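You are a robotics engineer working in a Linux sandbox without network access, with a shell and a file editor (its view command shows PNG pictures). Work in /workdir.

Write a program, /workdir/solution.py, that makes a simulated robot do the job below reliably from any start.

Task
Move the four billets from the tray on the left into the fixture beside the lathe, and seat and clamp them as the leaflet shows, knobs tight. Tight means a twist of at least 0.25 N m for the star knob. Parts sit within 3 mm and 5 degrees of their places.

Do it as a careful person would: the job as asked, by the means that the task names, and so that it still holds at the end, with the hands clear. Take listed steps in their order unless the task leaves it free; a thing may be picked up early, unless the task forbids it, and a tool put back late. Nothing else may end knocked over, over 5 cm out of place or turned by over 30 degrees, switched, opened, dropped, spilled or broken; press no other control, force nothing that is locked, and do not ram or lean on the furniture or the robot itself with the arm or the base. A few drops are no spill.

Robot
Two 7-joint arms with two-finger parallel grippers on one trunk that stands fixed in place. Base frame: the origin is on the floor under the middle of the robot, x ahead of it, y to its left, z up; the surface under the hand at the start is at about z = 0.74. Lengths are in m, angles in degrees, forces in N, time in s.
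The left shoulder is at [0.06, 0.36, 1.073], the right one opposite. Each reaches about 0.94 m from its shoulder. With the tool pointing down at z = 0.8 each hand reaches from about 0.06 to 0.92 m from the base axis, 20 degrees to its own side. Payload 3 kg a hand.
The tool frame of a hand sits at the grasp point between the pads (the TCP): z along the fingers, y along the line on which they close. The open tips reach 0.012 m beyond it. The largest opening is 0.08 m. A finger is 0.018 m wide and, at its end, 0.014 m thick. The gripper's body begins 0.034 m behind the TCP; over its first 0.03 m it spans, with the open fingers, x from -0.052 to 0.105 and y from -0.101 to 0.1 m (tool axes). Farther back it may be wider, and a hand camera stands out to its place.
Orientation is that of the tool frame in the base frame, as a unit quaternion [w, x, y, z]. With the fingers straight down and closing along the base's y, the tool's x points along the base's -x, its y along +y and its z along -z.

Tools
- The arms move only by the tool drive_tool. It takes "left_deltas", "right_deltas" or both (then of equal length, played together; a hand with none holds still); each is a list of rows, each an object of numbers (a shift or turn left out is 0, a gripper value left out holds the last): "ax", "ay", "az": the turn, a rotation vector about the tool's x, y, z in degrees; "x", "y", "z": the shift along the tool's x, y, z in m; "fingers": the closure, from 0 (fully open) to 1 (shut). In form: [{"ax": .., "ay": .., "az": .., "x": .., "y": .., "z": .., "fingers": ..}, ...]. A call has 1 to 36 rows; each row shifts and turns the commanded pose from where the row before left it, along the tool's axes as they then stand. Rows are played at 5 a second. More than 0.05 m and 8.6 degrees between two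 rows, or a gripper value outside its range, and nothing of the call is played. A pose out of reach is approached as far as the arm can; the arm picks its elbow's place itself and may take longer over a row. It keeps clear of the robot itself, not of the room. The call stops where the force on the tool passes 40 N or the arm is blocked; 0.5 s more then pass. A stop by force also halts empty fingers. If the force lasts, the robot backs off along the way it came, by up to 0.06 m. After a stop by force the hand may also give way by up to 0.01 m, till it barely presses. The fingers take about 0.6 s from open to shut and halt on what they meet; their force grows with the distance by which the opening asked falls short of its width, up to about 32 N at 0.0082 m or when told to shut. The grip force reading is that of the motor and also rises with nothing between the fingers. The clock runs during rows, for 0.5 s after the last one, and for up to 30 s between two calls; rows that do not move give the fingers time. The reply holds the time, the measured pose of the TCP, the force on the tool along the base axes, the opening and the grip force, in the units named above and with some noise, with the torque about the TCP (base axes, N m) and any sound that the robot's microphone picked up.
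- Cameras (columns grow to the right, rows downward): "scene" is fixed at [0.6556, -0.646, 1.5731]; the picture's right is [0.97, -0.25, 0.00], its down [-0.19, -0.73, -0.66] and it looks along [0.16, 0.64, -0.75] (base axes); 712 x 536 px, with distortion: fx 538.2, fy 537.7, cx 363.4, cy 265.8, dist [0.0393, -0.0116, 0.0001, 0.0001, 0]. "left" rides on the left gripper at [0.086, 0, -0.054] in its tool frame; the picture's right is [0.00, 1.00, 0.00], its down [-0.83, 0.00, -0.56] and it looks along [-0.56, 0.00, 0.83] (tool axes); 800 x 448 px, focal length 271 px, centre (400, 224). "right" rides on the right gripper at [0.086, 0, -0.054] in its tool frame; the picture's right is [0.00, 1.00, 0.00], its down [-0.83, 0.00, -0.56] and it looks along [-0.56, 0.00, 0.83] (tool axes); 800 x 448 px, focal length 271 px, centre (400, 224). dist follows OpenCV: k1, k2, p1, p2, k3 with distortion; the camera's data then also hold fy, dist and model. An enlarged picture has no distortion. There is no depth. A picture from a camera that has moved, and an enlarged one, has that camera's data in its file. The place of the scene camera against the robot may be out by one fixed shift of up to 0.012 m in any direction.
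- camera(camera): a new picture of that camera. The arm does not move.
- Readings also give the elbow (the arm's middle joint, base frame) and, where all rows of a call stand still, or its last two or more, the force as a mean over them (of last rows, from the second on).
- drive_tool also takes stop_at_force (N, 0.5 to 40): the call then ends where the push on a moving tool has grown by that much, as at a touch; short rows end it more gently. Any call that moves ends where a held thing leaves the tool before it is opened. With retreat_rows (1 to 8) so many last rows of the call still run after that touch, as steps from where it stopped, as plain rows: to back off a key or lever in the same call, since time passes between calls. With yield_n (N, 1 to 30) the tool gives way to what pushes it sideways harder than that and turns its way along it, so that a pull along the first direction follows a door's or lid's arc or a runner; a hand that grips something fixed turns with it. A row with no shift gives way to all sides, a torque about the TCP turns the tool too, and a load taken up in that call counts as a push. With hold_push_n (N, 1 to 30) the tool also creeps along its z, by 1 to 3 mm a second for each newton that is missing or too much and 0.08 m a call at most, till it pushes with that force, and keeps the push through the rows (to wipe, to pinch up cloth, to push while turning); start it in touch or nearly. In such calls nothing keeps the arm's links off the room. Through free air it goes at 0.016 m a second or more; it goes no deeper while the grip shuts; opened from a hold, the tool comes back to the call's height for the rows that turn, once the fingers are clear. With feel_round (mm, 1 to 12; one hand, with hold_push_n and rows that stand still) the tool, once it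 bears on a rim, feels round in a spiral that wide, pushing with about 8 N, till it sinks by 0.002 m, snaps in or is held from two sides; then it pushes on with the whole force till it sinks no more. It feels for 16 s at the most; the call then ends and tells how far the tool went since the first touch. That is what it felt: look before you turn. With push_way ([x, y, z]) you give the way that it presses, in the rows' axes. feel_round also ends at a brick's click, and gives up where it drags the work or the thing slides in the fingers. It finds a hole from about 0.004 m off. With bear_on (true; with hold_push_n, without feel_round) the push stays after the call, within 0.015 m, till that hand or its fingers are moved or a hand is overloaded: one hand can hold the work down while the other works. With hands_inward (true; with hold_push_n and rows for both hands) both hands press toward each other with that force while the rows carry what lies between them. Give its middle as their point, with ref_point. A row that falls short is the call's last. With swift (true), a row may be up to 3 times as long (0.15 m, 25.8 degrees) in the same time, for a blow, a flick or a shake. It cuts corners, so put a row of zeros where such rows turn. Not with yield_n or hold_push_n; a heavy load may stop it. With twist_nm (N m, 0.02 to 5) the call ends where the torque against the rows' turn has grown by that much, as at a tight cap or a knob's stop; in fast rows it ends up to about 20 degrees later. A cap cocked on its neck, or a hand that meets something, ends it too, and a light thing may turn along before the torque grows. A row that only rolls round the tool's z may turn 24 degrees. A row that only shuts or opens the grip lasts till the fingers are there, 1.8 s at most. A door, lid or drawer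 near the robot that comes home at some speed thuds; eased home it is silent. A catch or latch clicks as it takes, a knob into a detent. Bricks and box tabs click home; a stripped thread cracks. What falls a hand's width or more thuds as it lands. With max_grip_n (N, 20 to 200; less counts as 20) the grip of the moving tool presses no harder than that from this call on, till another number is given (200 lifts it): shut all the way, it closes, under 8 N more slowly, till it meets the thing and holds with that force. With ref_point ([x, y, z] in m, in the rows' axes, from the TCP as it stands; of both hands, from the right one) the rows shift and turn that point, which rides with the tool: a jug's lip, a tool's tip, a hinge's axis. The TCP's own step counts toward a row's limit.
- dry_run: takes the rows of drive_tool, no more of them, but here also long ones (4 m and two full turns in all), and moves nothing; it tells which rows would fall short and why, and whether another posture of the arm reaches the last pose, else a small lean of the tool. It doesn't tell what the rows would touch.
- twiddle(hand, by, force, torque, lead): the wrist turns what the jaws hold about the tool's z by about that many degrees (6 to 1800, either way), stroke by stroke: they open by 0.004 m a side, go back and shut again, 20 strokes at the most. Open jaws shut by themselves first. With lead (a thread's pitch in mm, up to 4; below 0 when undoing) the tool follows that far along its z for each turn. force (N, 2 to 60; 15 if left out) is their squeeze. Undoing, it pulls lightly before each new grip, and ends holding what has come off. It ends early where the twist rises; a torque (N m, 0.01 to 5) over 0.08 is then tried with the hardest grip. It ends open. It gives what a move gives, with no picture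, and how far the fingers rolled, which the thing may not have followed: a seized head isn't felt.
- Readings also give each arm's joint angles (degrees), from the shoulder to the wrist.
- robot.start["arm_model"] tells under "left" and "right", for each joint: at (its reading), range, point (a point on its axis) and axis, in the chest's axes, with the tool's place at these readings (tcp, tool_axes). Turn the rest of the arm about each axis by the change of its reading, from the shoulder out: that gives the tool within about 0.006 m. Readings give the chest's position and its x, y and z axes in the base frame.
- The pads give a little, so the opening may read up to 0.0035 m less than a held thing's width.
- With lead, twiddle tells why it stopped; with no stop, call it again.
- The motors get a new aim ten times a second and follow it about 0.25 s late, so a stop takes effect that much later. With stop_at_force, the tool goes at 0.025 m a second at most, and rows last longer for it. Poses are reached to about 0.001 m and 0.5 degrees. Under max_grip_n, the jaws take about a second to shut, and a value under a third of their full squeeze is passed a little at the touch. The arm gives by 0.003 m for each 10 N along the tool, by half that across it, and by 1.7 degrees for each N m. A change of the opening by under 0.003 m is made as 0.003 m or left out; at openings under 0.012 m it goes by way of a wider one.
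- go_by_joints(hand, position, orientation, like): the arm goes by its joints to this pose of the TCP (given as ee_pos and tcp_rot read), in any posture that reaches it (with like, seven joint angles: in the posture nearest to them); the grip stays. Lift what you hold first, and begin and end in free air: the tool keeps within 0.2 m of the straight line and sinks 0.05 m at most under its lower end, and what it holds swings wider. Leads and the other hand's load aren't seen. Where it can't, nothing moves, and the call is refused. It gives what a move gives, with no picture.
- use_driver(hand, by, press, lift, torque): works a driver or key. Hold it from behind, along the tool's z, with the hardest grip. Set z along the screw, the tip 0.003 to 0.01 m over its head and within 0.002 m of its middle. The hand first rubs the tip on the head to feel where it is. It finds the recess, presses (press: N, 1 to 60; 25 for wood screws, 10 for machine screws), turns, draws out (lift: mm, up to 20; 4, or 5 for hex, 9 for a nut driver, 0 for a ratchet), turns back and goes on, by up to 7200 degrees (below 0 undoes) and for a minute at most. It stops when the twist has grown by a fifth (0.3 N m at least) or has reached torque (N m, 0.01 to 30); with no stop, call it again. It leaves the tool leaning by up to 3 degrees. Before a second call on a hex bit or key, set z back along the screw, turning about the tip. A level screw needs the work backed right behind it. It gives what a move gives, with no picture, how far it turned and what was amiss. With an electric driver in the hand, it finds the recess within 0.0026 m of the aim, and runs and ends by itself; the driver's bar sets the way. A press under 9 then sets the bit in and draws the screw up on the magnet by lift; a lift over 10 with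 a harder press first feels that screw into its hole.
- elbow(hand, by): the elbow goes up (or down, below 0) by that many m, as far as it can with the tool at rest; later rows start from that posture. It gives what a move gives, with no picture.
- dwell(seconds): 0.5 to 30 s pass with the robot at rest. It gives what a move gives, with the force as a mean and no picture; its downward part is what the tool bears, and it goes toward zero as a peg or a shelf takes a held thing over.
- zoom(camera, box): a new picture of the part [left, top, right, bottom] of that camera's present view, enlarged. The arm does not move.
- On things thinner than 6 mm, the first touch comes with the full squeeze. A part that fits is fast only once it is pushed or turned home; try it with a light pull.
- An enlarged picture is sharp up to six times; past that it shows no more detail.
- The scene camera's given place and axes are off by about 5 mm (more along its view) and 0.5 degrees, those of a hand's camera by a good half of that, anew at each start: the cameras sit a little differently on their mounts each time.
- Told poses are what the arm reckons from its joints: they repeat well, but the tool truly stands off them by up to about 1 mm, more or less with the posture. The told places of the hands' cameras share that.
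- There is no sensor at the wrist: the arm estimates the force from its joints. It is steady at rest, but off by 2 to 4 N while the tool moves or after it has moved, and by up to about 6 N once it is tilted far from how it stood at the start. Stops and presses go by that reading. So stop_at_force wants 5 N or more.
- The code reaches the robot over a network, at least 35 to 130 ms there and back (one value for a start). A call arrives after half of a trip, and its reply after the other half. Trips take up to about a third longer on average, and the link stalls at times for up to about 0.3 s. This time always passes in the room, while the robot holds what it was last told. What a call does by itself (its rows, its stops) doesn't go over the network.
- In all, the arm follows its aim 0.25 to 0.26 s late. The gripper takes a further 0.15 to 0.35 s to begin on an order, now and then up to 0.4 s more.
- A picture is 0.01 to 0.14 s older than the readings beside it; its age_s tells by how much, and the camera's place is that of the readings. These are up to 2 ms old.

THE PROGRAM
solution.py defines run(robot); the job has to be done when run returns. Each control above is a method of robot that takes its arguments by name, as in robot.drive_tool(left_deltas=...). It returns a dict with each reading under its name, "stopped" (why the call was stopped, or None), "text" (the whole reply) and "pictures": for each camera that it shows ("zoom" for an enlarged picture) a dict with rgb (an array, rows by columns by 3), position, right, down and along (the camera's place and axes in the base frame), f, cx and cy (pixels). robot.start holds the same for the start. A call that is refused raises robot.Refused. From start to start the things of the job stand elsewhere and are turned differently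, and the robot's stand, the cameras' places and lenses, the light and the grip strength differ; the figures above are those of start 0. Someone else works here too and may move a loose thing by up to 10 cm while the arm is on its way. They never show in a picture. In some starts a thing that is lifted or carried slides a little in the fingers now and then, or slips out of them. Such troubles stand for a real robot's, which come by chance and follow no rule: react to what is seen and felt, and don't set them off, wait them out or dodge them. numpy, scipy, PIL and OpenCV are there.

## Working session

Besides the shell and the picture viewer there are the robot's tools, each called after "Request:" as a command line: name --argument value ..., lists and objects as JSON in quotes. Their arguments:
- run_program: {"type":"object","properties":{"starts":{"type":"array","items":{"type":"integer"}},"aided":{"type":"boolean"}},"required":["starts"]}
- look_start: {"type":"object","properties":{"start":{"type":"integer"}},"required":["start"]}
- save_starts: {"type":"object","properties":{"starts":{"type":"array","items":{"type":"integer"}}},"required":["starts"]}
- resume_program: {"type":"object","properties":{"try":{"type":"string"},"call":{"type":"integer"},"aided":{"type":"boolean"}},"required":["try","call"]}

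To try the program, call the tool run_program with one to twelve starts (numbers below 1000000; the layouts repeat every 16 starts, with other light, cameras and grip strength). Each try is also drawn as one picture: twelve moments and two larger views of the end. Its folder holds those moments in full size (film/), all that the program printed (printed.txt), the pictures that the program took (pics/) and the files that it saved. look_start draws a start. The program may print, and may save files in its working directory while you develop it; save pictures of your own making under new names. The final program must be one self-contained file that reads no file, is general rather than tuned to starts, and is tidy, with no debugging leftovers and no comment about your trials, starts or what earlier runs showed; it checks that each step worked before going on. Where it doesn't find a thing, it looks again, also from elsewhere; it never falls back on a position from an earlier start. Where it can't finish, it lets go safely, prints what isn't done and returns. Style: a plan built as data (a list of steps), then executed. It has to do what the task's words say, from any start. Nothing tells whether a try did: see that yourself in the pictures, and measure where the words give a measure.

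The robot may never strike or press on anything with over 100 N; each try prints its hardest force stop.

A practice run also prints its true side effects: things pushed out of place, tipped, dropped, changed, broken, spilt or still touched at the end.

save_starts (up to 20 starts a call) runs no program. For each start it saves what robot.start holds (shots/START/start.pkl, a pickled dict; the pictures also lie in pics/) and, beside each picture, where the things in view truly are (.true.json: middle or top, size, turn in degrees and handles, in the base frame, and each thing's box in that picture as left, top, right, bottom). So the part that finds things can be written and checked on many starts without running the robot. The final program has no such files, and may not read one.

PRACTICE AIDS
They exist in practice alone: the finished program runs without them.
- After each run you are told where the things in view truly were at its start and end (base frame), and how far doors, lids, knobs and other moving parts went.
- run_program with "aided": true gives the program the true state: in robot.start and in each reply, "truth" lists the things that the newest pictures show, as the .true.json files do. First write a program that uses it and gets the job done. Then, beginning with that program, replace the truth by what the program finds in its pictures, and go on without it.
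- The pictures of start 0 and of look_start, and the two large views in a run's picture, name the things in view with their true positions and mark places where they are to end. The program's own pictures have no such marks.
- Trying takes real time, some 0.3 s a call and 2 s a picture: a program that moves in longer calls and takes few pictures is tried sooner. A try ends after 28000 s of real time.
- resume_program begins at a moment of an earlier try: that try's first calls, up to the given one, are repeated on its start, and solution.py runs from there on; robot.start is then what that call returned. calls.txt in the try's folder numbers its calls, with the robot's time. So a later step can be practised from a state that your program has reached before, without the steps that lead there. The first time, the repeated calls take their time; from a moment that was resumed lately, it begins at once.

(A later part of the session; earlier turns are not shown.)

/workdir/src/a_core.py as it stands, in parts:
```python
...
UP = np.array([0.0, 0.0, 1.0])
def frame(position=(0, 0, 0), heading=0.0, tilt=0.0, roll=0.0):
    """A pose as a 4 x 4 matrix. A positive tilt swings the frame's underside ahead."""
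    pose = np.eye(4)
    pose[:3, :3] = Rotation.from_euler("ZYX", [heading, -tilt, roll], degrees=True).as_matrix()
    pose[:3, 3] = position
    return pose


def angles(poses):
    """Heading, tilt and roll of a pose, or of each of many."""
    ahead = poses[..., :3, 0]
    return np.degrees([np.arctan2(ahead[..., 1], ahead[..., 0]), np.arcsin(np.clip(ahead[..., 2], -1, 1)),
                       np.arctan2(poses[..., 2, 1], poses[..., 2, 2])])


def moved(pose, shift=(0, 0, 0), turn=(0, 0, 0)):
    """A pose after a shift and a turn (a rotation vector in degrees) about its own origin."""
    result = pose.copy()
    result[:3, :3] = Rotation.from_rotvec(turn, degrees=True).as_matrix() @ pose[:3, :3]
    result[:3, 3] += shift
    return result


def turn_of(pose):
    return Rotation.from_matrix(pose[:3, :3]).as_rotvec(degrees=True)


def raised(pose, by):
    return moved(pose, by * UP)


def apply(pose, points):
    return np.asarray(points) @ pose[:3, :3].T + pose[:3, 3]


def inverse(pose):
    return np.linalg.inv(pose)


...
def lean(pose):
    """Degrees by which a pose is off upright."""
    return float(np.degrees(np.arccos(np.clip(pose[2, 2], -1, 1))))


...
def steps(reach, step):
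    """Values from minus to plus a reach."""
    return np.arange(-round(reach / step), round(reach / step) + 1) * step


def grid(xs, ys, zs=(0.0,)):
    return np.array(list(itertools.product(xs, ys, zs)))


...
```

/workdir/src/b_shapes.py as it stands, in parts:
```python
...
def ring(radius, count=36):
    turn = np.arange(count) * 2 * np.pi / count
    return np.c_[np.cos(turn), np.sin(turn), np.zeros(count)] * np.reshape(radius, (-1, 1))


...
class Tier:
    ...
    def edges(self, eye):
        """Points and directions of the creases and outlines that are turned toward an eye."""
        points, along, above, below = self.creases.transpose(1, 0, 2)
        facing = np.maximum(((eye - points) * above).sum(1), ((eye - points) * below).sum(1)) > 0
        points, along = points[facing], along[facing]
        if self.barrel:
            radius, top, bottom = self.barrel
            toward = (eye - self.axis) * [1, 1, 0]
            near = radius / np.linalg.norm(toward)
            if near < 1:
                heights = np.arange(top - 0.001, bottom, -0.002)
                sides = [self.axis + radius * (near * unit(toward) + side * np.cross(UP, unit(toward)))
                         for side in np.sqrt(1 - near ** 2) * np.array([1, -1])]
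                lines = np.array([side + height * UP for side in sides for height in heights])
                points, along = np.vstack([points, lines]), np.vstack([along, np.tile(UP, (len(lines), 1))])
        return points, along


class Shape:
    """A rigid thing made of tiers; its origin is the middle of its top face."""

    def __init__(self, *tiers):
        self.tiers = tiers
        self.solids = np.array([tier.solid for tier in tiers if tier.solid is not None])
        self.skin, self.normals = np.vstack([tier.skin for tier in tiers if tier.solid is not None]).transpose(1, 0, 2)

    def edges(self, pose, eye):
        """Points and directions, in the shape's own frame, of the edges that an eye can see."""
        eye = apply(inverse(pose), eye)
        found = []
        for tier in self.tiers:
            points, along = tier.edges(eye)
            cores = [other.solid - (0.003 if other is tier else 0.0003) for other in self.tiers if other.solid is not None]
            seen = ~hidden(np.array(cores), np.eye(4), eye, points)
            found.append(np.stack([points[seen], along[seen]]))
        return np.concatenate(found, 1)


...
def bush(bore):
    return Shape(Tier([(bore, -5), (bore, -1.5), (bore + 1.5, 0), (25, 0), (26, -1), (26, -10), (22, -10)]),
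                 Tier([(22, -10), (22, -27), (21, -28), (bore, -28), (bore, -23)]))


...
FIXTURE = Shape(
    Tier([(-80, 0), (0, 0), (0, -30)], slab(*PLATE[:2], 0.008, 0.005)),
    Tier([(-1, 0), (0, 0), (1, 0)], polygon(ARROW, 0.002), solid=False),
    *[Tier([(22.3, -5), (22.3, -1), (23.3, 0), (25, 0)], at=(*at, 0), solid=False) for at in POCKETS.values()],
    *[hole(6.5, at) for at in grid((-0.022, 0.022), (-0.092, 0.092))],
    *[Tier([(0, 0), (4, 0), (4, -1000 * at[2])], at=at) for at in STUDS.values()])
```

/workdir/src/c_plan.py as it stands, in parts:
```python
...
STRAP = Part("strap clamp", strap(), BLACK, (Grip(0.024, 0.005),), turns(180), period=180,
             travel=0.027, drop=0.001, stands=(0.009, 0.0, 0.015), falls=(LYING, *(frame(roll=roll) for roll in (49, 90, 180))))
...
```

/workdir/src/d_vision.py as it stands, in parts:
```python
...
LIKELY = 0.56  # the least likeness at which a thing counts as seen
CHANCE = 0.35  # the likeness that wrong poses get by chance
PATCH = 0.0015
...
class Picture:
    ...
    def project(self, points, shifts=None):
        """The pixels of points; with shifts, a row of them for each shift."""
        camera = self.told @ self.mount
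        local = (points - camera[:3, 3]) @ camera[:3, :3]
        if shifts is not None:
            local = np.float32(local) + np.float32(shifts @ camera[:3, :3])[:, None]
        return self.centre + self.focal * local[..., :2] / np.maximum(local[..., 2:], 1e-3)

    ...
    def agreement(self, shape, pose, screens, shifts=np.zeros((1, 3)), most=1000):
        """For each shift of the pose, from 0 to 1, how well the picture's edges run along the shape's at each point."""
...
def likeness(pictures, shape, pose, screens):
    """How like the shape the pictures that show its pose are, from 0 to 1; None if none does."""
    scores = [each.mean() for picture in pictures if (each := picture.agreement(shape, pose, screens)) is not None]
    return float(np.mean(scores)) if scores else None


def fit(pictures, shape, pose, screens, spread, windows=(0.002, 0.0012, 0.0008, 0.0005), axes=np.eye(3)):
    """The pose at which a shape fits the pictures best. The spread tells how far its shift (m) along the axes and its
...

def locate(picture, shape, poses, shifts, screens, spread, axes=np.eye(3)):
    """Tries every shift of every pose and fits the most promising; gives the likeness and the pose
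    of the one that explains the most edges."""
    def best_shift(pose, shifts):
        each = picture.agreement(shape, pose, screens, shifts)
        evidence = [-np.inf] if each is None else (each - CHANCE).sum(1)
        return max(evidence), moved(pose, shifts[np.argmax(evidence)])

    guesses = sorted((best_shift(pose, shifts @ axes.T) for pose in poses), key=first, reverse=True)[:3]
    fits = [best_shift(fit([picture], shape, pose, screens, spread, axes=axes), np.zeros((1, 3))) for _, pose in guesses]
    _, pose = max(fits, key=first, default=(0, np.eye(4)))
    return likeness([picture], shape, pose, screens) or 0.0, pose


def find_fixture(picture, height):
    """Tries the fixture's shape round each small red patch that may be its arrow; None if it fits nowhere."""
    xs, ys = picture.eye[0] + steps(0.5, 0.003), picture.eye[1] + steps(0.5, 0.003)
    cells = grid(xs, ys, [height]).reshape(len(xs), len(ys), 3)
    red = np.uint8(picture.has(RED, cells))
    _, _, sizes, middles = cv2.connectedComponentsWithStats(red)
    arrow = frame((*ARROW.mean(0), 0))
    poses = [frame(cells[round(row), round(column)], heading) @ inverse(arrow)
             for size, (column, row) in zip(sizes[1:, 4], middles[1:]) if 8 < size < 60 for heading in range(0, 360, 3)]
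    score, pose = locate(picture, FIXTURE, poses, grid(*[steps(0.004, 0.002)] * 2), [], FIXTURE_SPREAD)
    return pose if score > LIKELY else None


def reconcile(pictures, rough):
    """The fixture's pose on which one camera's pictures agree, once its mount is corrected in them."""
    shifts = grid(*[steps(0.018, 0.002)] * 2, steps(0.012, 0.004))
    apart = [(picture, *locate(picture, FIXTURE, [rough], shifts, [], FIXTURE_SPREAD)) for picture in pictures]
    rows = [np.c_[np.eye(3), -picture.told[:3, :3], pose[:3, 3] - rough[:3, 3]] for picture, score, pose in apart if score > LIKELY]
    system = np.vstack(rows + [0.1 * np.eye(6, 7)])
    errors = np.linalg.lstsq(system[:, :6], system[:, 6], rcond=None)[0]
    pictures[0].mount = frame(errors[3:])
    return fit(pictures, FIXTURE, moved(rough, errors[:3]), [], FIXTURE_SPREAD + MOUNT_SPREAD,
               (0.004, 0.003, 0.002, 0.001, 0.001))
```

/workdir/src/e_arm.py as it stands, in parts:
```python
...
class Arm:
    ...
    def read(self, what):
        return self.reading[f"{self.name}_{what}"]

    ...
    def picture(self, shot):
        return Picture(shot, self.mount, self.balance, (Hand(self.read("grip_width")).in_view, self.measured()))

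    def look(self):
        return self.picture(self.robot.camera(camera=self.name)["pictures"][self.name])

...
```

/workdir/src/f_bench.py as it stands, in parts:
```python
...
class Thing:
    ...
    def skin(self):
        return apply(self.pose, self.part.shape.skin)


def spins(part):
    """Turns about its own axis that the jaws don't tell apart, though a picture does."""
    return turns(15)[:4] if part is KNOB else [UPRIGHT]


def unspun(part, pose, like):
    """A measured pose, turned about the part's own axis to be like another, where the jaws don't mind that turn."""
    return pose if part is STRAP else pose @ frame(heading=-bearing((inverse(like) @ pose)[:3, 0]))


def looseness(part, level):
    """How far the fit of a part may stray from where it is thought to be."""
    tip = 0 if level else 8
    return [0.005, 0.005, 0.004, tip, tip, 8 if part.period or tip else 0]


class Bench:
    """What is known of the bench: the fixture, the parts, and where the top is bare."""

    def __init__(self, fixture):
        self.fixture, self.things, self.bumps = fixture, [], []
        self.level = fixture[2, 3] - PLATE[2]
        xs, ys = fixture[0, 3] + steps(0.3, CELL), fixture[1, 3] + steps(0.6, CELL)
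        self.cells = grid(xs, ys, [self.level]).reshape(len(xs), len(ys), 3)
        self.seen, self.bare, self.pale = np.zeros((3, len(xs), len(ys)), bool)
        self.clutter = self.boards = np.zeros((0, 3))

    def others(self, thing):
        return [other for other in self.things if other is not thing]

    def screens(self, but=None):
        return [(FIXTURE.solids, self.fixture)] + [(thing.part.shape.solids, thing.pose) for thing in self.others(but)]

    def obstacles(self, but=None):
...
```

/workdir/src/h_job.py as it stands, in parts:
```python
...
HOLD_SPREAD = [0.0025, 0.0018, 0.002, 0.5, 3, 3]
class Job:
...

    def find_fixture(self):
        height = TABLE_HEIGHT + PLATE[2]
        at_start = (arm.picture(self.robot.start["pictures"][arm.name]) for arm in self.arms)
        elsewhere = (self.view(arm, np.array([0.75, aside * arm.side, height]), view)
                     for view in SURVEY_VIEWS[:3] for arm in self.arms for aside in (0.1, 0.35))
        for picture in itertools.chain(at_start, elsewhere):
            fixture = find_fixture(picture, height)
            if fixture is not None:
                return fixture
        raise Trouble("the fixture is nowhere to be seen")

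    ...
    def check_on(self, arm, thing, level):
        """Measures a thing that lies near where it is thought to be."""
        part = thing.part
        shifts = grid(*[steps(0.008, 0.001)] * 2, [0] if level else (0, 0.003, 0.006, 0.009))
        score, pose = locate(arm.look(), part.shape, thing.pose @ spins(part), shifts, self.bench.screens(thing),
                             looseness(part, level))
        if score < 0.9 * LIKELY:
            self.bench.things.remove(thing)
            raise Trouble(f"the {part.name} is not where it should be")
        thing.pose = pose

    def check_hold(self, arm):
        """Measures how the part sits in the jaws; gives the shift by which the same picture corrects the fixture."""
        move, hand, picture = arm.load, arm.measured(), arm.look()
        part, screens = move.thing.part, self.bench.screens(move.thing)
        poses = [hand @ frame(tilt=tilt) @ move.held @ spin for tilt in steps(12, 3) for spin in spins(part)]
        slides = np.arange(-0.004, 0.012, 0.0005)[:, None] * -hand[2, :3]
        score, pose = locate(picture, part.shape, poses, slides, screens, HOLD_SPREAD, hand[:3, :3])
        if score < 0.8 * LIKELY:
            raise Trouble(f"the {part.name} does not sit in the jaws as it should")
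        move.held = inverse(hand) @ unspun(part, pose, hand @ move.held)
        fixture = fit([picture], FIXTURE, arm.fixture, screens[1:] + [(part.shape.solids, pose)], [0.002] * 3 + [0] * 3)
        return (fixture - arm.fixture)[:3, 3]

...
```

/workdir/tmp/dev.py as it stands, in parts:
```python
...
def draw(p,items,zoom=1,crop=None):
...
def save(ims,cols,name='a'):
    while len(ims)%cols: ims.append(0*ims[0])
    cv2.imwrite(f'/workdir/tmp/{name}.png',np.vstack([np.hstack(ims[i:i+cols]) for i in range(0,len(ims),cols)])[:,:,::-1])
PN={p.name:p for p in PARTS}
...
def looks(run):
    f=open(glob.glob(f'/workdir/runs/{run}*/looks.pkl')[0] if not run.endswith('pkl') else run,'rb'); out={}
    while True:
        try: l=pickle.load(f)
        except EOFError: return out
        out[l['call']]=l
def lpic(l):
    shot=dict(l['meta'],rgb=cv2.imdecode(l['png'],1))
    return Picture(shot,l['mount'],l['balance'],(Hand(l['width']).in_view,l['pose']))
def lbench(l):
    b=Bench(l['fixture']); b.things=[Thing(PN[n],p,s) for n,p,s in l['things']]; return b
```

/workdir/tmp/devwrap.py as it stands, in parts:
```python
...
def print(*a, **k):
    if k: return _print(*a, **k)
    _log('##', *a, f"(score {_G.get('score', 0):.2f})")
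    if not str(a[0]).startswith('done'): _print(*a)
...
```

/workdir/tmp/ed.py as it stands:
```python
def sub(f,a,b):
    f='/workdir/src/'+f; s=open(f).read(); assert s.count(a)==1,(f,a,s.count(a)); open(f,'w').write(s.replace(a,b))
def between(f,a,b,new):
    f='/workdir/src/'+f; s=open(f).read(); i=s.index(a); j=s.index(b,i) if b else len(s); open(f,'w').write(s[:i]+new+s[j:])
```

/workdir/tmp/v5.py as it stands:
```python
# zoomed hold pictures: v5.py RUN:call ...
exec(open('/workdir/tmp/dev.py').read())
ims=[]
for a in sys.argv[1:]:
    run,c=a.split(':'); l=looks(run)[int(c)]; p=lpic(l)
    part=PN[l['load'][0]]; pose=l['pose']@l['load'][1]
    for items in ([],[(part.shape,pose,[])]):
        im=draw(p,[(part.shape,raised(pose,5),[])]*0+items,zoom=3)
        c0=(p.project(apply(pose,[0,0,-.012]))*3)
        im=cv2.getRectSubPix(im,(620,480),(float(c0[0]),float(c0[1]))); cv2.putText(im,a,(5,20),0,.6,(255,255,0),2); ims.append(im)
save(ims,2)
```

View /workdir/tmp/a.png

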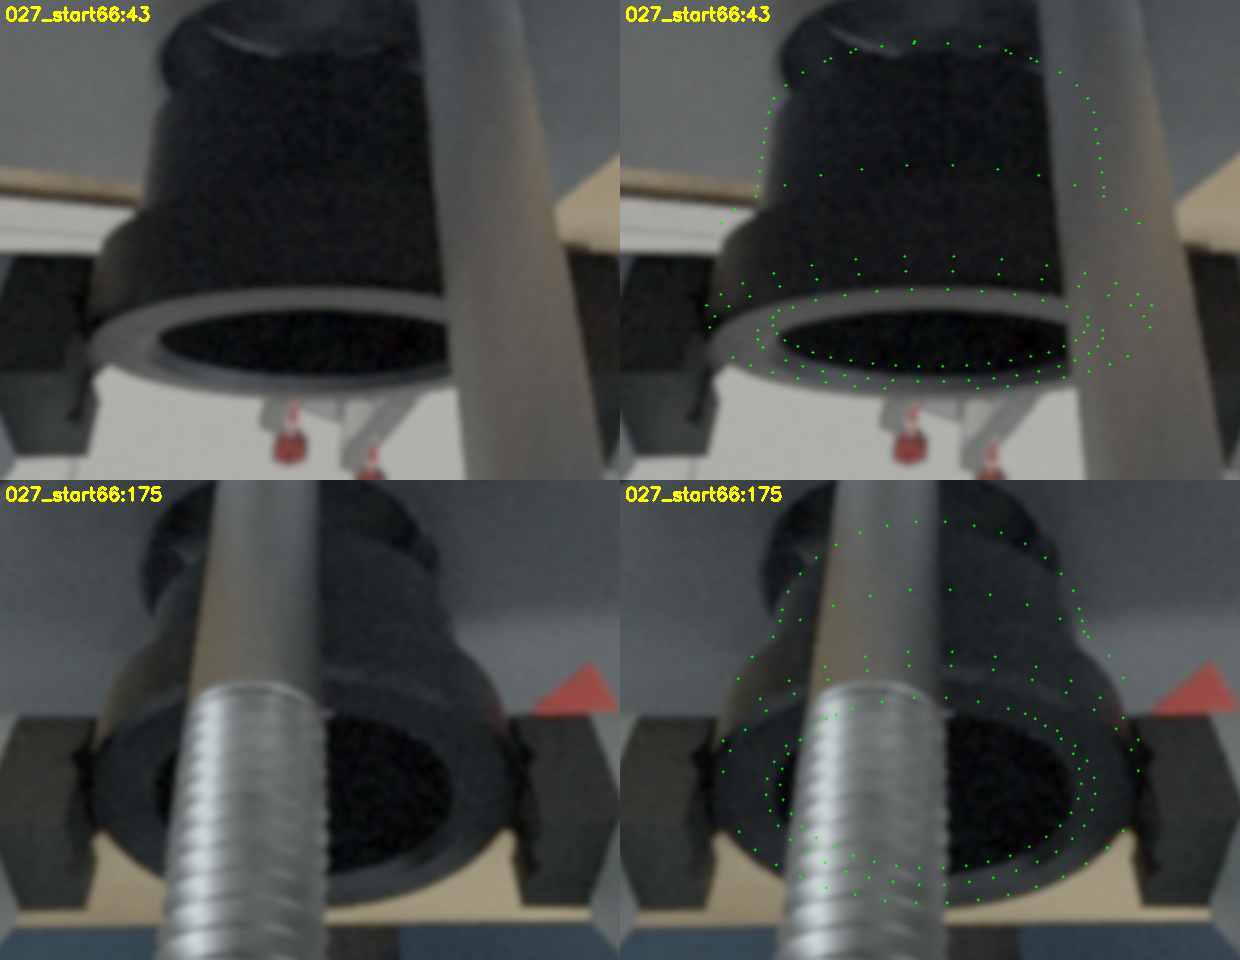

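```bash
cd /workdir; python tmp/v5.py 027_start79:117 027_start79:187; sed -n '/^\[10[0-9] /,/^\[34[0-9] /p' runs/027_start79/trace.txt | cut -c1-190 | head -50
```

```text
[102 212s 266r]   ease True probes 0 left [0.6 0.  0.3] cmd [0. 0. 0.]
[105 216s 269r]   on 0.76 [ 827.5 -100.3  779.1] [-0.1  1.1  0.1] err [-0.2 -0.3 -0.9] ttilt 0
[105 216s 269r]   is_at True [ 0.2 -0.1  0.2] [0.  1.1 0.1]
[105 216s 269r] ## done: seat the far right bronze seat bush (score 0.76)
[105 216s 272r] MOVE left bronze seat bush final 0.06 w52 lean 0>0 pick [915.2 165.9 768.6] [180. -44.   0.] sl 15 put [ 731.2 -100.   785. ] [179.9 -44.    0. ] sl 70
[110 236s 287r]   on 0.82 [913.9 165.2 766.4] [180.   0.   0.] err [-1.1 -0.8 -1.6] ttilt 0
[114 242s 291r]   feel 10 left [-0.1 -0.  -0.1] F [ 0.  -0.1  0.5]
[115 243s 293r]   took True 0.0517 29.1
[117 251s 303r]   hold 0.93 loc [ 0.  -0.4  0.8] shift [-1.8  0.6  1.4] turn [-0.1  6.  -0.1] err [ 0.6 -0.3  0.5] ttilt 0
[184 306s 374r]   ease False probes 57 left [ 5.7 -0.   7.9] cmd [ 3.6 -5.4  4.9]
[187 310s 381r]   hold 0.80 loc [-0.2 -0.3  1.3] shift [ 0.4 -0.1 -3.2] turn [ -0.2 -12.   -0.1] err [ 1.1  0.1 -2.5] ttilt 27
[216 335s 418r]   ease False probes 20 left [1.2 0.  9.3] cmd [ 0.5 -2.3  7.3]
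[219 339s 425r]   hold 0.88 loc [-0.4 -0.4  1.2] shift [-1.   0.3  0.6] turn [-0.1 -3.  -0.1] err [ 0.5  0.2 -1.2] ttilt 15
[294 399s 506r]   ease False probes 67 left [ 2.8 -0.2  3.3] cmd [ 3.3 -4.4  0. ]
[295 401s 508r] ## seat the near right bronze seat bush: the bronze seat bush does not go in (score 0.88)
[297 410s 519r]    afresh [ 2.7 -3.9  0.7] [ 0.1 -0.  -0. ]
[299 413s 523r]    stop drive_tool stopped in row 5 (left hand): the force on the tool changed by as much as was asked; the commanded pose now lies on the row's line, as far along as th
[299 413s 523r]    afresh [ -0.6   0.3 -12.1] [ 0.1 -0.  -0. ]
[299 413s 523r]   feel 7 left [-0.6  0.3  5.9] F [ 0.8 -1.  -2.8]
[307 430s 534r] stock True missing []
[307 430s 534r]       star knob [ 605.8 -264.8  766.3] [43.9  0.   0. ]
[307 430s 534r]       star knob [ 715. -408.  766.] [43.3  0.   0. ]
[307 430s 534r]       bronze seat bush [611.3 153.9 767. ] [0. 0. 0.]
[307 430s 534r]       short brass billet [784.8 290.1 805. ] [0. 0. 0.]
[307 430s 534r]       short brass billet [808.8 410.6 803.8] [0. 0. 0.]
[307 430s 534r]       long aluminium billet [736.4 361.5 819.1] [0. 0. 0.]
[307 430s 534r]       long aluminium billet [856.7 338.4 818. ] [0. 0. 0.]
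[307 430s 534r]       strap clamp [ 774.7 -296.6  768.9] [-1.5  0.   0. ]
[307 430s 534r]       strap clamp [ 776.5 -226.7  768.9] [-1.6  0.   0. ]
[307 430s 535r] MOVE right bronze seat bush final 0.48 w52 lean 0>0 pick [611.3 153.9 769. ] [105.   0.   0.] sl 47 put [731.4 -99.9 784.9] [44.8  0.   0. ] sl 82
[310 444s 542r]    afresh [-4.4  2.8  2.3] [-0.  -0.3  0.2]
[312 445s 544r]   on 0.82 [610.4 153.  767.3] [105.   0.   0.] err [-0.6  0.  -0.7] ttilt 0
[316 451s 546r]   feel 10 left [-0.4 -0.6 -0.6] F [0.3 0.7 2.7]
[317 452s 548r]   took True 0.0517 30.0
[319 459s 554r]   hold 0.64 loc [0.3 0.1 1. ] shift [0.1 0.4 1. ] turn [ 0.1  0.6 -0. ] err [-0.2  0.5 -0.3] ttilt 0
[329 468s 562r]   ease True probes 0 left [0.1 0.  0.4] cmd [0. 0. 0.]
[332 471s 565r]   on 0.73 [731.9 -99.7 779.4] [-0.2 -0.3  0.1] err [-0.2  0.3 -0.6] ttilt 0
[332 471s 565r]   is_at True [0.5 0.2 0.6] [ 0.  -0.3  0.1]
[332 471s 565r] ## done: seat the near right bronze seat bush (score 0.73)
[332 471s 565r] MOVE left long aluminium billet final 0.52 w36 lean 0>0 pick [736.4 361.5 811.1] [-15.  22.   0.] sl 190 put [827.4  -0.3 818. ] [-15.1  22.    0. ] sl 23
[336 484s 573r]   on 0.71 [735.7 361.8 819.7] [-15.  -0.   0.] err [-1.3  0.8  1.2] ttilt 0
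[340 490s 576r]   feel 10 left [-0.2  0.3  0.2] F [0.5 0.5 0.2]
```

View /workdir/tmp/a.png

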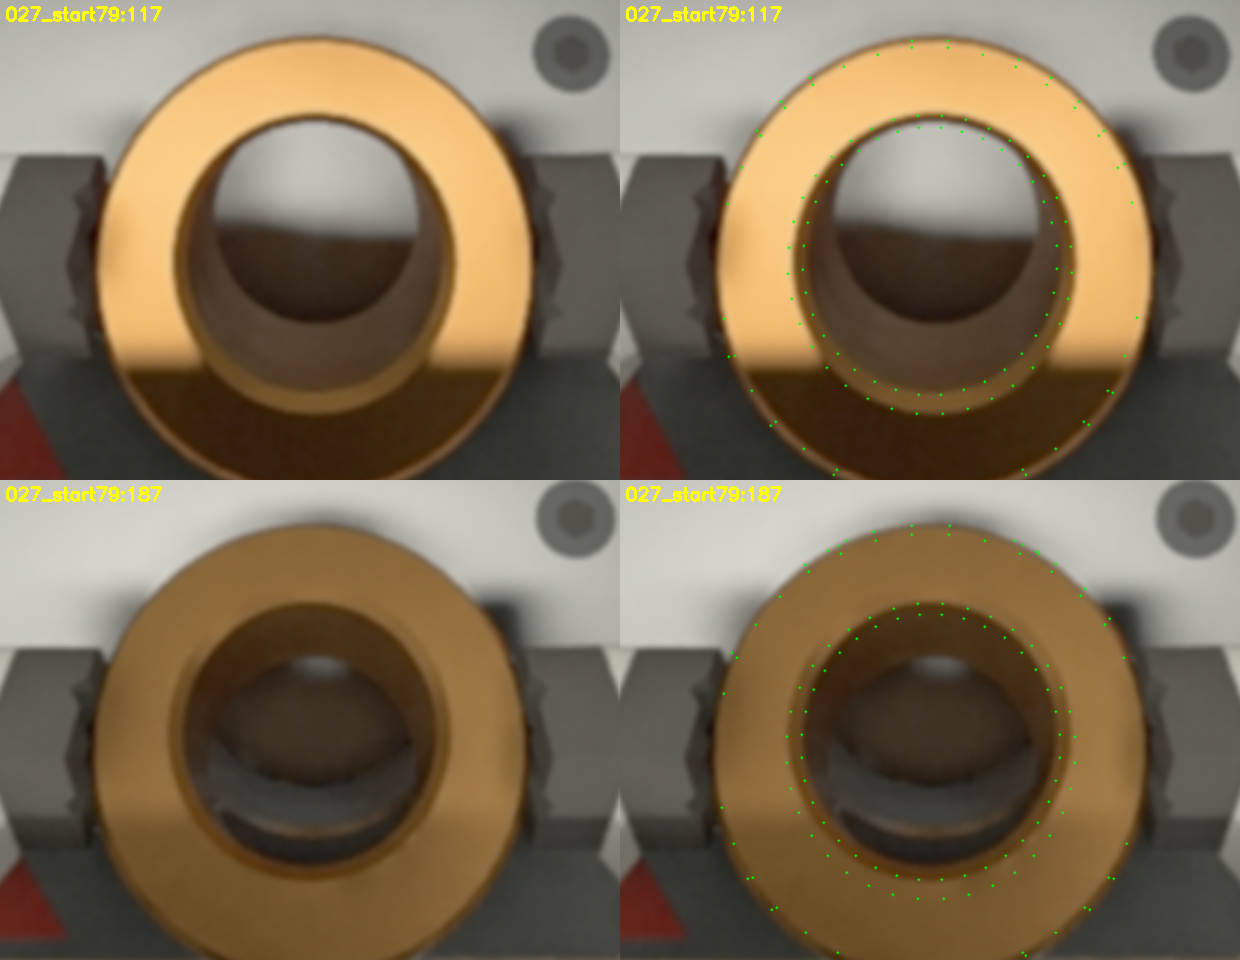

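```bash
cd /workdir; cat > tmp/e1.py <<'EOF'
exec(open('/workdir/tmp/ed.py').read())
sub('b_shapes.py','''    """A rigid thing made of tiers; its origin is the middle of its top face."""

    def __init__(self, *tiers):
        self.tiers = tiers
''','''    """A rigid thing made of tiers; its origin is the middle of its top face. A bore is (radius, top, bottom) in mm."""

    def __init__(self, *tiers, bore=None):
        self.tiers, self.bore = tiers, bore
''')
sub('b_shapes.py','''    def edges(self, pose, eye):
        """Points and directions, in the shape's own frame, of the edges that an eye can see."""
        eye = apply(inverse(pose), eye)
        found = []
''','''    def far_rim(self, eye):
        """Points and directions of what an eye sees of the bore's other end."""
        radius, *ends = np.divide(self.bore, 1000)
        near, far = sorted(ends, key=lambda height: abs(height - eye[2]))
        rim = ring(radius) + far * UP
        mouth = rim + (eye - rim) * (near - far) / (eye[2] - far)
        rim = rim[np.linalg.norm(mouth[:, :2], axis=1) < radius - 0.0005]
        return np.stack([rim, np.cross(UP, rim) / radius])

    def edges(self, pose, eye):
        """Points and directions, in the shape's own frame, of the edges that an eye can see."""
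        eye = apply(inverse(pose), eye)
        found = [self.far_rim(eye)] if self.bore else []
''')
sub('b_shapes.py','''(bore, -28), (bore, -23)]))''','''(bore, -28), (bore, -23)]), bore=(bore, -1.5, -28))''')
between('d_vision.py','def locate(','def find_fixture(','''def locate(pictures, shape, poses, shifts, screens, spread, axes=np.eye(3)):
    """Tries every shift of every pose and fits the most promising; gives the likeness and the pose
    of the one that explains the most edges."""
    def best_shift(pose, shifts):
        seen = [each for picture in pictures if (each := picture.agreement(shape, pose, screens, shifts)) is not None]
        evidence = (np.hstack(seen) - CHANCE).sum(1) if seen else [-np.inf]
        return max(evidence), moved(pose, shifts[np.argmax(evidence)])

    guesses = sorted((best_shift(pose, shifts @ axes.T) for pose in poses), key=first, reverse=True)[:3]
    fits = [best_shift(fit(pictures, shape, pose, screens, spread, axes=axes), np.zeros((1, 3))) for _, pose in guesses]
    _, pose = max(fits, key=first, default=(0, np.eye(4)))
    return likeness(pictures, shape, pose, screens) or 0.0, pose


''')
sub('d_vision.py','locate(picture, FIXTURE, poses','locate([picture], FIXTURE, poses')
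sub('d_vision.py','locate(picture, FIXTURE, [rough]','locate([picture], FIXTURE, [rough]')
sub('h_job.py','locate(arm.look(), ','locate([arm.look()], ')
sub('h_job.py','locate(picture, ','locate([picture], ')
EOF
python tmp/e1.py
cat > tmp/t13.py <<'EOF'
# hold checks offline
exec(open('/workdir/tmp/dev.py').read())
np.set_printoptions(precision=1)
rows=[]
for run in sorted(glob.glob('/workdir/runs/027*')):
    for c,l in looks(run.split('/')[-1]).items():
        if not l['load']: continue
        p=lpic(l); b=lbench(l); part=PN[l['load'][0]]; held=l['load'][1]; hand=l['pose']
        ts=[t for t in l['truth'] if t['name']==part.name]
        mid=(part.shape.skin.min(0)+part.shape.skin.max(0))/2
        t=min(ts,key=lambda t:np.linalg.norm(t['centre']-apply(hand@held,mid)))
        screens=[(FIXTURE.solids,b.fixture)]+[(x.part.shape.solids,x.pose) for x in b.things if x.seated]
        poses=[hand@frame(tilt=tilt)@held@spin for tilt in steps(30,3) for spin in spins(part)]
        slides=np.arange(-0.004,0.012,0.0005)[:,None]*-hand[2,:3]
        s,pose=locate([p],part.shape,poses,slides,screens,HOLD_SPREAD,hand[:3,:3])
        e=(apply(pose,mid)-t['centre'])*1000; e0=(apply(hand@held,mid)-t['centre'])*1000
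        d=turn_of(inverse(hand)@unspun(part,pose,hand@held)@inverse(held))
        rows.append((part.name,e,e0,lean(pose)-t['tilt']))
        if abs(d).max()>1.5 or np.abs(e).max()>2 or abs(lean(pose)-t['tilt'])>2: print(run[-7:],c,part.name,f'{s:.2f} err',e,'prior',e0,'turn',d,f'lean {lean(pose):.1f} true',t['tilt'], 'handtilt', round(angles(hand)[1]))
for n in PN:
    r=[x for x in rows if x[0]==n]; E=np.array([x[1] for x in r]); E0=np.array([x[2] for x in r])
    print(n,len(r),'rms',np.sqrt((E**2).mean(0)),'prior rms',np.sqrt((E0**2).mean(0)))
EOF
python tmp/t13.py; python - <<'EOF'
exec(open('/workdir/tmp/dev.py').read())
L=looks('027_start74'); l=list(L.values())[30]; print(l['truth'][:3])
EOF
```

```text
start66 43 black seat bush 0.71 err [-3.2  0.2  1.8] prior [-0.3 -0.5 -0.7] turn [ 0.4  2.3 -0.1] lean 2.3 true 0 handtilt 18
start66 60 black seat bush 0.71 err [-3.8  0.1  1.3] prior [-2.7  0.1  1.2] turn [ 0.1  0.5 -0. ] lean 0.6 true 2 handtilt 20
start66 420 strap clamp 0.75 err [-0.5  0.1  1.7] prior [-3.1 -0.4  1. ] turn [-0.4  1.6  0.5] lean 1.7 true 1 handtilt 8
start70 193 short brass billet 0.73 err [1.  0.8 0.7] prior [0.3 1.1 1.8] turn [-0.3  0.4  0. ] lean 179.6 true 0 handtilt 0
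start74 164 bronze seat bush 0.41 err [ 0.5  1.2 -2.5] prior [ 1.5  3.  -5.6] turn [-1.4 15.9  0.1] lean 15.9 true 19 handtilt 0
start79 187 bronze seat bush 0.67 err [ 4.3  0.  -0.9] prior [ 2.3 -0.1 -0. ] turn [-0.1  3.  -0.1] lean 3.0 true 27 handtilt -38
start79 219 bronze seat bush 0.88 err [-1.   0.  -0.9] prior [ 1.   0.4 -2.3] turn [  0.3 -12.    0.6] lean 12.0 true 15 handtilt -50
star knob 14 rms [0.8 0.8 0.8] prior rms [0.5 0.9 0.7]
bronze seat bush 19 rms [1.3 0.6 0.9] prior rms [1.  0.8 1.7]
black seat bush 19 rms [1.4 0.5 0.7] prior rms [1.2 0.4 0.7]
short brass billet 21 rms [0.8 0.6 0.9] prior rms [0.8 0.6 0.9]
long aluminium billet 14 rms [0.8 0.7 0.9] prior rms [0.8 0.6 1. ]
strap clamp 15 rms [0.8 0.5 0.8] prior rms [1.1 0.5 1.3]
[{'name': 'black seat bush', 'centre': [0.828, 0.0, 0.766], 'size': [0.052, 0.052, 0.028], 'yaw': -177.0, 'tilt': 0, 'foot_top_z': [0.752, 0.78]}, {'name': 'long aluminium billet', 'centre': [0.719, 0.41, 0.781], 'size': [0.036, 0.036, 0.075], 'yaw': -94.0, 'tilt': 0, 'foot_top_z': [0.744, 0.819]}, {'name': 'black seat bush', 'centre': [0.732, 0.0, 0.766], 'size': [0.052, 0.052, 0.028], 'yaw': -54.0, 'tilt': 0, 'foot_top_z': [0.752, 0.78]}]
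```

```bash
cd /workdir; sed -n '/^\[40[0-9] /,/^\[44[2-9] /p' runs/027_start66/trace.txt | cut -c1-170 | head -20; cat > tmp/v6.py <<'EOF'
# v6.py RUN:call:partkey[:zoom] -> picture with the nearest thing of that kind as believed after (next look's things)
exec(open('/workdir/tmp/dev.py').read())
ims=[]
for a in sys.argv[1:]:
    run,c,key,*z=a.split(':'); L=looks(run); l=L[int(c)]; p=lpic(l); z=float(z[0]) if z else 2
    cs=sorted(L); nxt=L[cs[min(cs.index(int(c))+1,len(cs)-1)]]
    n,pose,_=min([t for t in nxt['things'] if key in t[0]],key=lambda t:np.linalg.norm(t[1][:3,3]-l['pose'][:3,3]))
    for items in ([],[(PN[n].shape,pose,[])]):
        im=draw(p,items,zoom=z)
        c0=(p.project(apply(pose,[0,0,-.012]))*z)
        im=cv2.getRectSubPix(im,(620,520),(float(c0[0]),float(c0[1]))); cv2.putText(im,a,(5,20),0,.6,(255,255,0),2); ims.append(im)
save(ims,2)
EOF
python tmp/v6.py 027_start66:410:strap:1.6 027_start66:438:strap:1.6
```

```text
[407 620s 697r]   ease True probes 1 left [0.2 0.  0.7] cmd [-0.4  0.3  0. ]
[410 624s 701r]   on 0.73 [776.   -0.2 841.3] [-0.2  1.2  1.3] err [-3.8 -0.   0.8] ttilt 0
[410 624s 701r]   is_at False [-4.2 -0.3  1.7] [-0.2  1.2  1.3]
[410 624s 701r] MOVE right strap clamp final 0.65 w24 lean 2>0 pick [776.1  -0.1 836.3] [-0.4  9.2  1.3] sl 35 put [780.2   0.  835.6] [0.1 8.  0. ] sl 26
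[413 627s 704r]   on 0.70 [775.5   0.  841.4] [-0.2  1.4  0.7] err [-4.2  0.2  0.9] ttilt 0
[417 633s 707r]   feel 10 left [ 0.8 -0.2 -0.6] F [-0.1  0.5  1.6]
[418 634s 709r]   took True 0.0242 37.8
[420 637s 714r]   hold 0.75 loc [-0.2 -0.3  1.7] shift [3.  0.6 0.3] turn [-0.4  1.6  0.5] err [-0.5  0.1  1.7] ttilt 1
[435 649s 733r]   ease True probes 0 left [ 0.3  0.4 -0. ] cmd [0. 0. 0.]
[438 652s 736r]   on 0.75 [776.6   0.1 841.5] [-0.2  1.3  0.9] err [-4.2  0.2  1. ] ttilt 0
[438 652s 736r]   is_at False [-3.6  0.   1.8] [-0.3  1.3  0.9]
[441 664s 743r]   on 0.71 [781.3  -0.4 838.2] [0.5 1.  0.2] err [ 0.5 -0.4 -2.3] ttilt 0
[441 664s 743r]   is_at True [ 1.6 -0.8 -1.9] [0.4 1.  0.2]
[441 664s 743r] ## done: seat the left strap clamp (score 0.71)
[441 664s 744r] MOVE right strap clamp final 0.04 w24 lean 0>0 pick [ 788.  -269.5  764.4] [-9.6  0.   0. ] sl 66 put [ 780.3 -100.   822.6] [0.1 0.  0. ] sl 40
[445 677s 751r]   on 0.86 [ 789.  -269.2  770.4] [-9.6  0.   0. ] err [1.  0.8 0.9] ttilt 0
```

View /workdir/tmp/a.png

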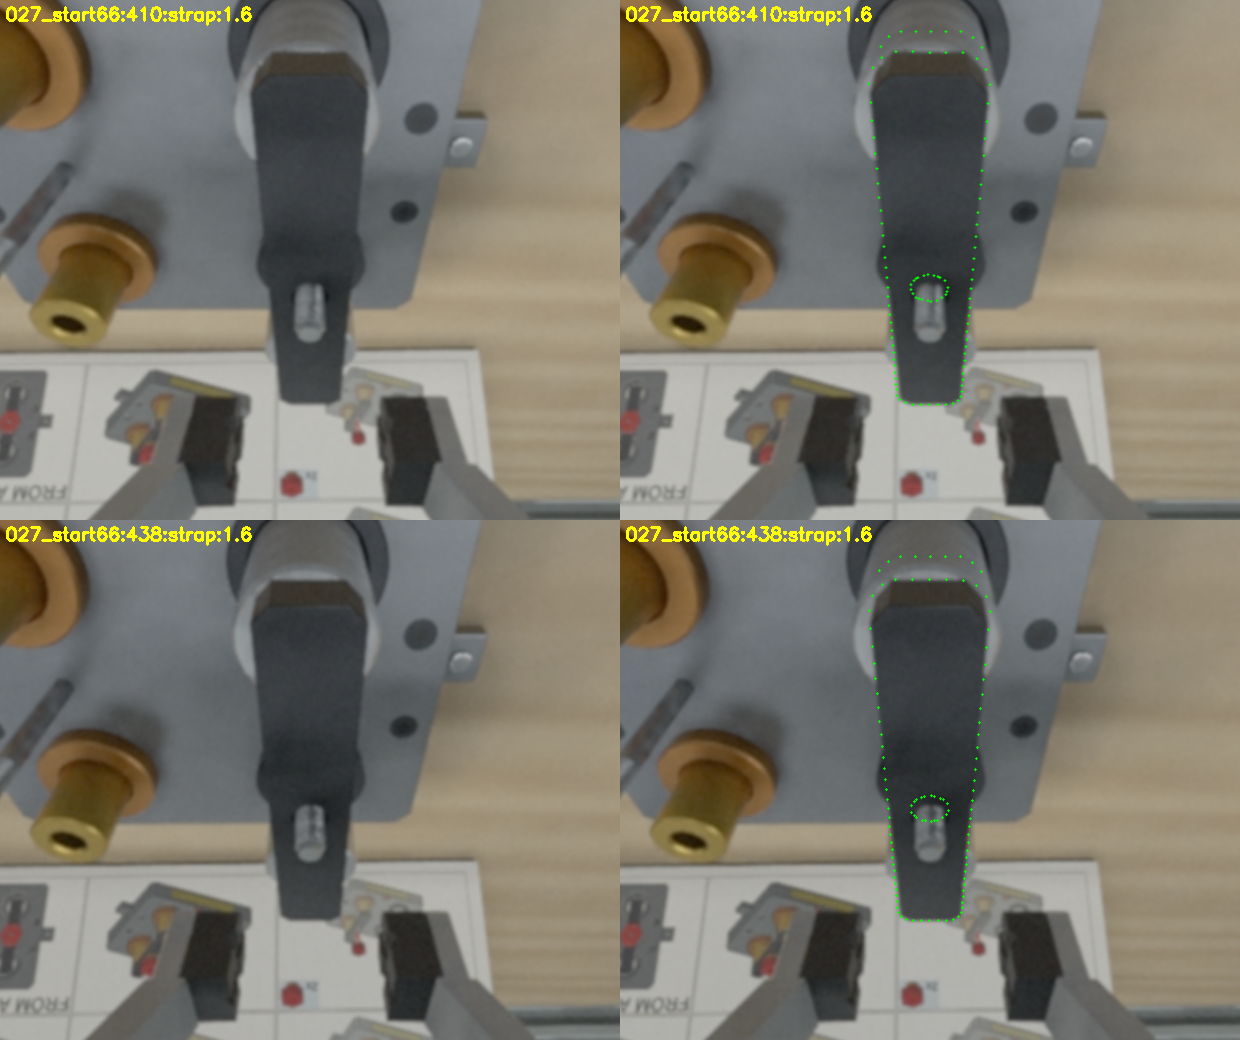

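```bash
cd /workdir; cat > tmp/e1.py <<'EOF'
exec(open('/workdir/tmp/ed.py').read())
sub('b_shapes.py','''.transpose(1, 0, 2)

    def far_rim''','''.transpose(1, 0, 2)
        self.middle = (self.skin.min(0) + self.skin.max(0)) / 2

    def far_rim''')
between('f_bench.py','def looseness(','class Bench','''def looseness(part, level):
    """How far the fit of a part may stray from where it is thought to be."""
    tip = 0 if level else 8
    return [0.005, 0.005, 0.004, tip, tip, 8 if part.period or tip else 0]


def tipped(part, pose):
    """A part's pose, tipped every way about its middle."""
    middle = frame(part.shape.middle)
    return [pose @ middle @ frame(tilt=tilt, roll=roll) @ spin @ inverse(middle)
            for tilt, roll, _ in grid(*[steps(24, 8)] * 2) if np.hypot(tilt, roll) < 26 for spin in spins(part)]


def measure(pictures, part, pose, screens):
    """The likeness and the pose of a part near a pose; that it is tipped or raised has to show clearly."""
    plain = locate(pictures, part.shape, pose @ spins(part), grid(*[steps(0.008, 0.001)] * 2), screens,
                   looseness(part, level=lean(pose) < 0.5))
    free = locate(pictures, part.shape, tipped(part, pose), grid(*[steps(0.008, 0.002)] * 2, np.arange(-3, 13, 3) / 1000),
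                  screens, looseness(part, level=False))
    return free if free[0] > plain[0] + CLEARLY else plain


''')
sub('d_vision.py','''CHANCE = ''','''CLEARLY = 0.07  # the gain in likeness for which a less expected pose is believed
CHANCE = ''')
EOF
python tmp/e1.py
cat > tmp/t14.py <<'EOF'
# check_on / is_at offline
exec(open('/workdir/tmp/dev.py').read())
import re
np.set_printoptions(precision=1)
M=[];S=[];t0=time.time()
for run in sorted(glob.glob('/workdir/runs/027*')):
    L=looks(run.split('/')[-1]); tr=open(run+'/trace.txt').read()
    isat={int(c) for c in re.findall(r'\[(\d+) [^\]]*\]\s+is_at',tr)}
    for c,x in re.findall(r'\[(\d+) [^\]]*\]\s+on \S+ \[([^\]]*)\]',tr):
        c=int(c); l=L[c]; p=lpic(l); b=lbench(l); at=np.array(x.split(),float)/1000
        th=min(b.things,key=lambda t:np.linalg.norm(t.pose[:3,3]-at)); part=th.part; sc=b.screens(th); pose=th.pose
        t=min([t for t in l['truth'] if t['name']==part.name],key=lambda t:np.linalg.norm(t['centre']-at))
        plain = locate([p], part.shape, pose @ spins(part), grid(*[steps(0.008, 0.001)] * 2), sc, looseness(part, level=lean(pose) < 0.5))
        free = locate([p], part.shape, tipped(part, pose), grid(*[steps(0.008, 0.002)] * 2, np.arange(-3, 13, 3) / 1000), sc, looseness(part, level=False))
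        err=lambda q:f"{(apply(q,part.shape.middle)-t['centre'])*1000} {lean(q):.0f}"
        M.append(free[0]-plain[0]); note=''
        if c in isat:
            tight=lambda q:locate([p],part.shape,q@spins(part),np.zeros((1,3)),sc,[.002]*3+[2,2,2 if part is STRAP else 8])[0]
            best=max(plain[0],free[0])
            a=[tight(q)-best for q in (pose,raised(pose,-.004),pose@frame(tilt=6),pose@frame(roll=6),moved(pose,(.004,0,0)))]
            S.append((part.name,a))
            if a[0]<-.04: note=f'seat {a[0]:.2f}'
        if M[-1]>.04 or note or np.abs(apply(plain[1],part.shape.middle)-t['centre']).max()>.0027: print(run[-7:],c,part.name,c in isat,f'plain {plain[0]:.2f}',err(plain[1]),f'free {free[0]:.2f}',err(free[1]),'true',t['tilt'],note)
print(len(M),np.percentile(M,[5,50,90,99])*100,time.time()-t0)
for n in PN:
    a=np.array([x[1] for x in S if x[0]==n])*100; print(n,'seat min',a[:,0].min().round(),'wrong median',np.median(a[:,1:],0),'max',a[:,1:].max(0))
EOF
timeout 570 python tmp/t14.py
```

```text
start66 413 strap clamp False plain 0.70 [-4.2  0.2  0.9] 2 free 0.82 [ 0.6  0.2 -0.1] 0 true 0 
start66 441 strap clamp True plain 0.71 [ 0.5 -0.4 -2.3] 1 free 0.73 [-4.5  1.5  5.1] 13 true 0 seat -0.14
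start74 131 bronze seat bush False plain 0.54 [-0.   8.5 -8.7] 0 free 0.82 [-0.5  0.6 -0. ] 19 true 19 
start74 154 bronze seat bush False plain 0.51 [-3.2  3.5 -6. ] 0 free 0.75 [-0.2  0.7  0.1] 19 true 19 
start74 157 bronze seat bush False plain 0.48 [-1.8  2.5 -5. ] 0 free 0.76 [-0.2  0.7 -0.2] 19 true 19 
start79 497 strap clamp True plain 0.66 [-3.8 -0.3 -1.9] 0 free 0.80 [ 0.6 -0.4 -1.7] 0 true 0 
206 [-1.   0.1  1.2 23.7] 97.64575123786926
star knob seat min -2.0 wrong median [-54.   -4.1  -5.1 -11.4] max [-1.2 -2.1 -1.9  1.1]
bronze seat bush seat min -1.0 wrong median [-18.5  -1.8  -2.7  -7. ] max [-0.7  0.7 -0.2  0. ]
black seat bush seat min -3.0 wrong median [-22.1  -2.6  -3.6  -6.6] max [-0.2 -0.3 -0.9 -0.4]
short brass billet seat min -2.0 wrong median [-45.2  -2.7  -2.4  -1.6] max [-15.7   0.9   0.4   1.3]
long aluminium billet seat min -2.0 wrong median [-32.7  -4.9  -5.6  -1.5] max [-12.   -2.   -2.4   0.5]
strap clamp seat min -14.0 wrong median [-12.3 -14.6  -1.4  -6.2] max [ 0.7 -9.7  1.1  0.1]
```

```bash
cd /workdir; for f in runs/02[2-7]*/trace.txt; do grep -n "left the tool\|slipped" $f | head -3 | sed "s|^|${f:5:11} |" | cut -c1-210; done; python - <<'EOF'
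exec(open('/workdir/tmp/dev.py').read())
import re
for run in sorted(glob.glob('/workdir/runs/02[2-7]*')):
    try: tr=open(run+'/trace.txt').read()
    except: continue
    for m in re.finditer(r'\[(\d+) [^\]]*\]\s+stop drive_tool (.*left the tool.*|.*no longer.*)',tr):
        c=int(m.group(1)); mv=[x for x in re.finditer(r'\[(\d+) [^\]]*\] MOVE (.*)',tr) if int(x.group(1))<c][-1]
        print(run[-11:],c,mv.group(2)[:150])
        L=looks(run.split('/')[-1]); name=[n for n in PN if n in mv.group(2)][0]
        for k in [k for k in sorted(L) if k>c][:2]: print('    ',k,[(t['centre'],t['tilt']) for t in L[k]['truth'] if t['name']==name])
EOF
sed -n 1,5p runs/027_start74/calls.txt
```

```text
022_start9/ 87:[218 367s]    stop drive_tool stopped in row 5 (right hand): the held thing left the tool; the commanded pose is now the measured one
022_start9/ 88:[218 367s] ## seat the far left long aluminium billet: the right arm did not get there: stopped in row 5 (right hand): the held thing left the tool; the commanded pose is now the measured one (sc
023_start49 47:[106 222s 231r]    stop drive_tool stopped in row 5 (left hand): the held thing left the tool; the commanded pose is now the measured one
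023_start49 48:[106 222s 231r] ## seat the near right bronze seat bush: the left arm did not get there: stopped in row 5 (left hand): the held thing left the tool; the commanded pose is now the measured one (sc
023_start49 96:[213 392s 414r]    stop drive_tool stopped in row 10 (left hand): the held thing left the tool; the commanded pose is now the measured one
027_start74 59:[121 256s 333r]    stop drive_tool stopped in row 23 (left hand): the held thing left the tool; the commanded pose is now the measured one
027_start74 61:[121 256s 333r] ## seat the near right bronze seat bush: the left arm stopped in row 23 (left hand): the held thing left the tool; the commanded pose is now the measured one (score 0.78)
/022_start9 218 right long aluminium billet final 0.52 pick [612.7 201.  807. ] [90. 22. -0.] sl 63 put [828.3  -0.8 818.5] [15.1 22.  -0. ] sl 23
     229 [([0.655, 0.199, 0.758], 90), ([0.793, 0.283, 0.781], 0)]
     232 [([0.655, 0.199, 0.758], 90), ([0.793, 0.283, 0.781], 0)]
023_start49 106 left bronze seat bush relay 0.05 w52 lean 0>0 pick [890.9  95.  769.6] [ 0. 34.  0.] sl 9 put [611.7 -98.9 771.3] [-75.  34.   0.] sl 149
     111 [([0.828, -0.1, 0.766], 0), ([0.892, 0.095, 0.754], 0)]
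     113 [([0.828, -0.1, 0.766], 0), ([0.892, 0.095, 0.754], 0)]
023_start49 213 left short brass billet relay 0.2 w30 lean 0>0 pick [666.9 328.8 797.6] [-75.   0.   0.] sl 195 put [611.7 -98.9 795.3] [-90.   0.   0.] sl 86
     218 [([0.663, 0.066, 0.755], 90), ([0.785, 0.363, 0.775], 0)]
     220 [([0.663, 0.066, 0.755], 90), ([0.785, 0.363, 0.775], 0)]
027_start74 121 left bronze seat bush final 0.2 w52 lean 0>0 pick [862.3 175.4 770.1] [-15.  16.   0.] sl 26 put [731.8 -99.4 785.7] [-59.9  16.    0. ] sl 33
     126 [([0.828, -0.1, 0.766], 0), ([0.706, 0.023, 0.79], 19)]
     128 [([0.828, -0.1, 0.766], 0), ([0.706, 0.023, 0.79], 19)]
1 2.7 s drive_tool
2 4.7 s drive_tool
3 6.8 s drive_tool
4 6.9 s camera
5 9.7 s drive_tool
```

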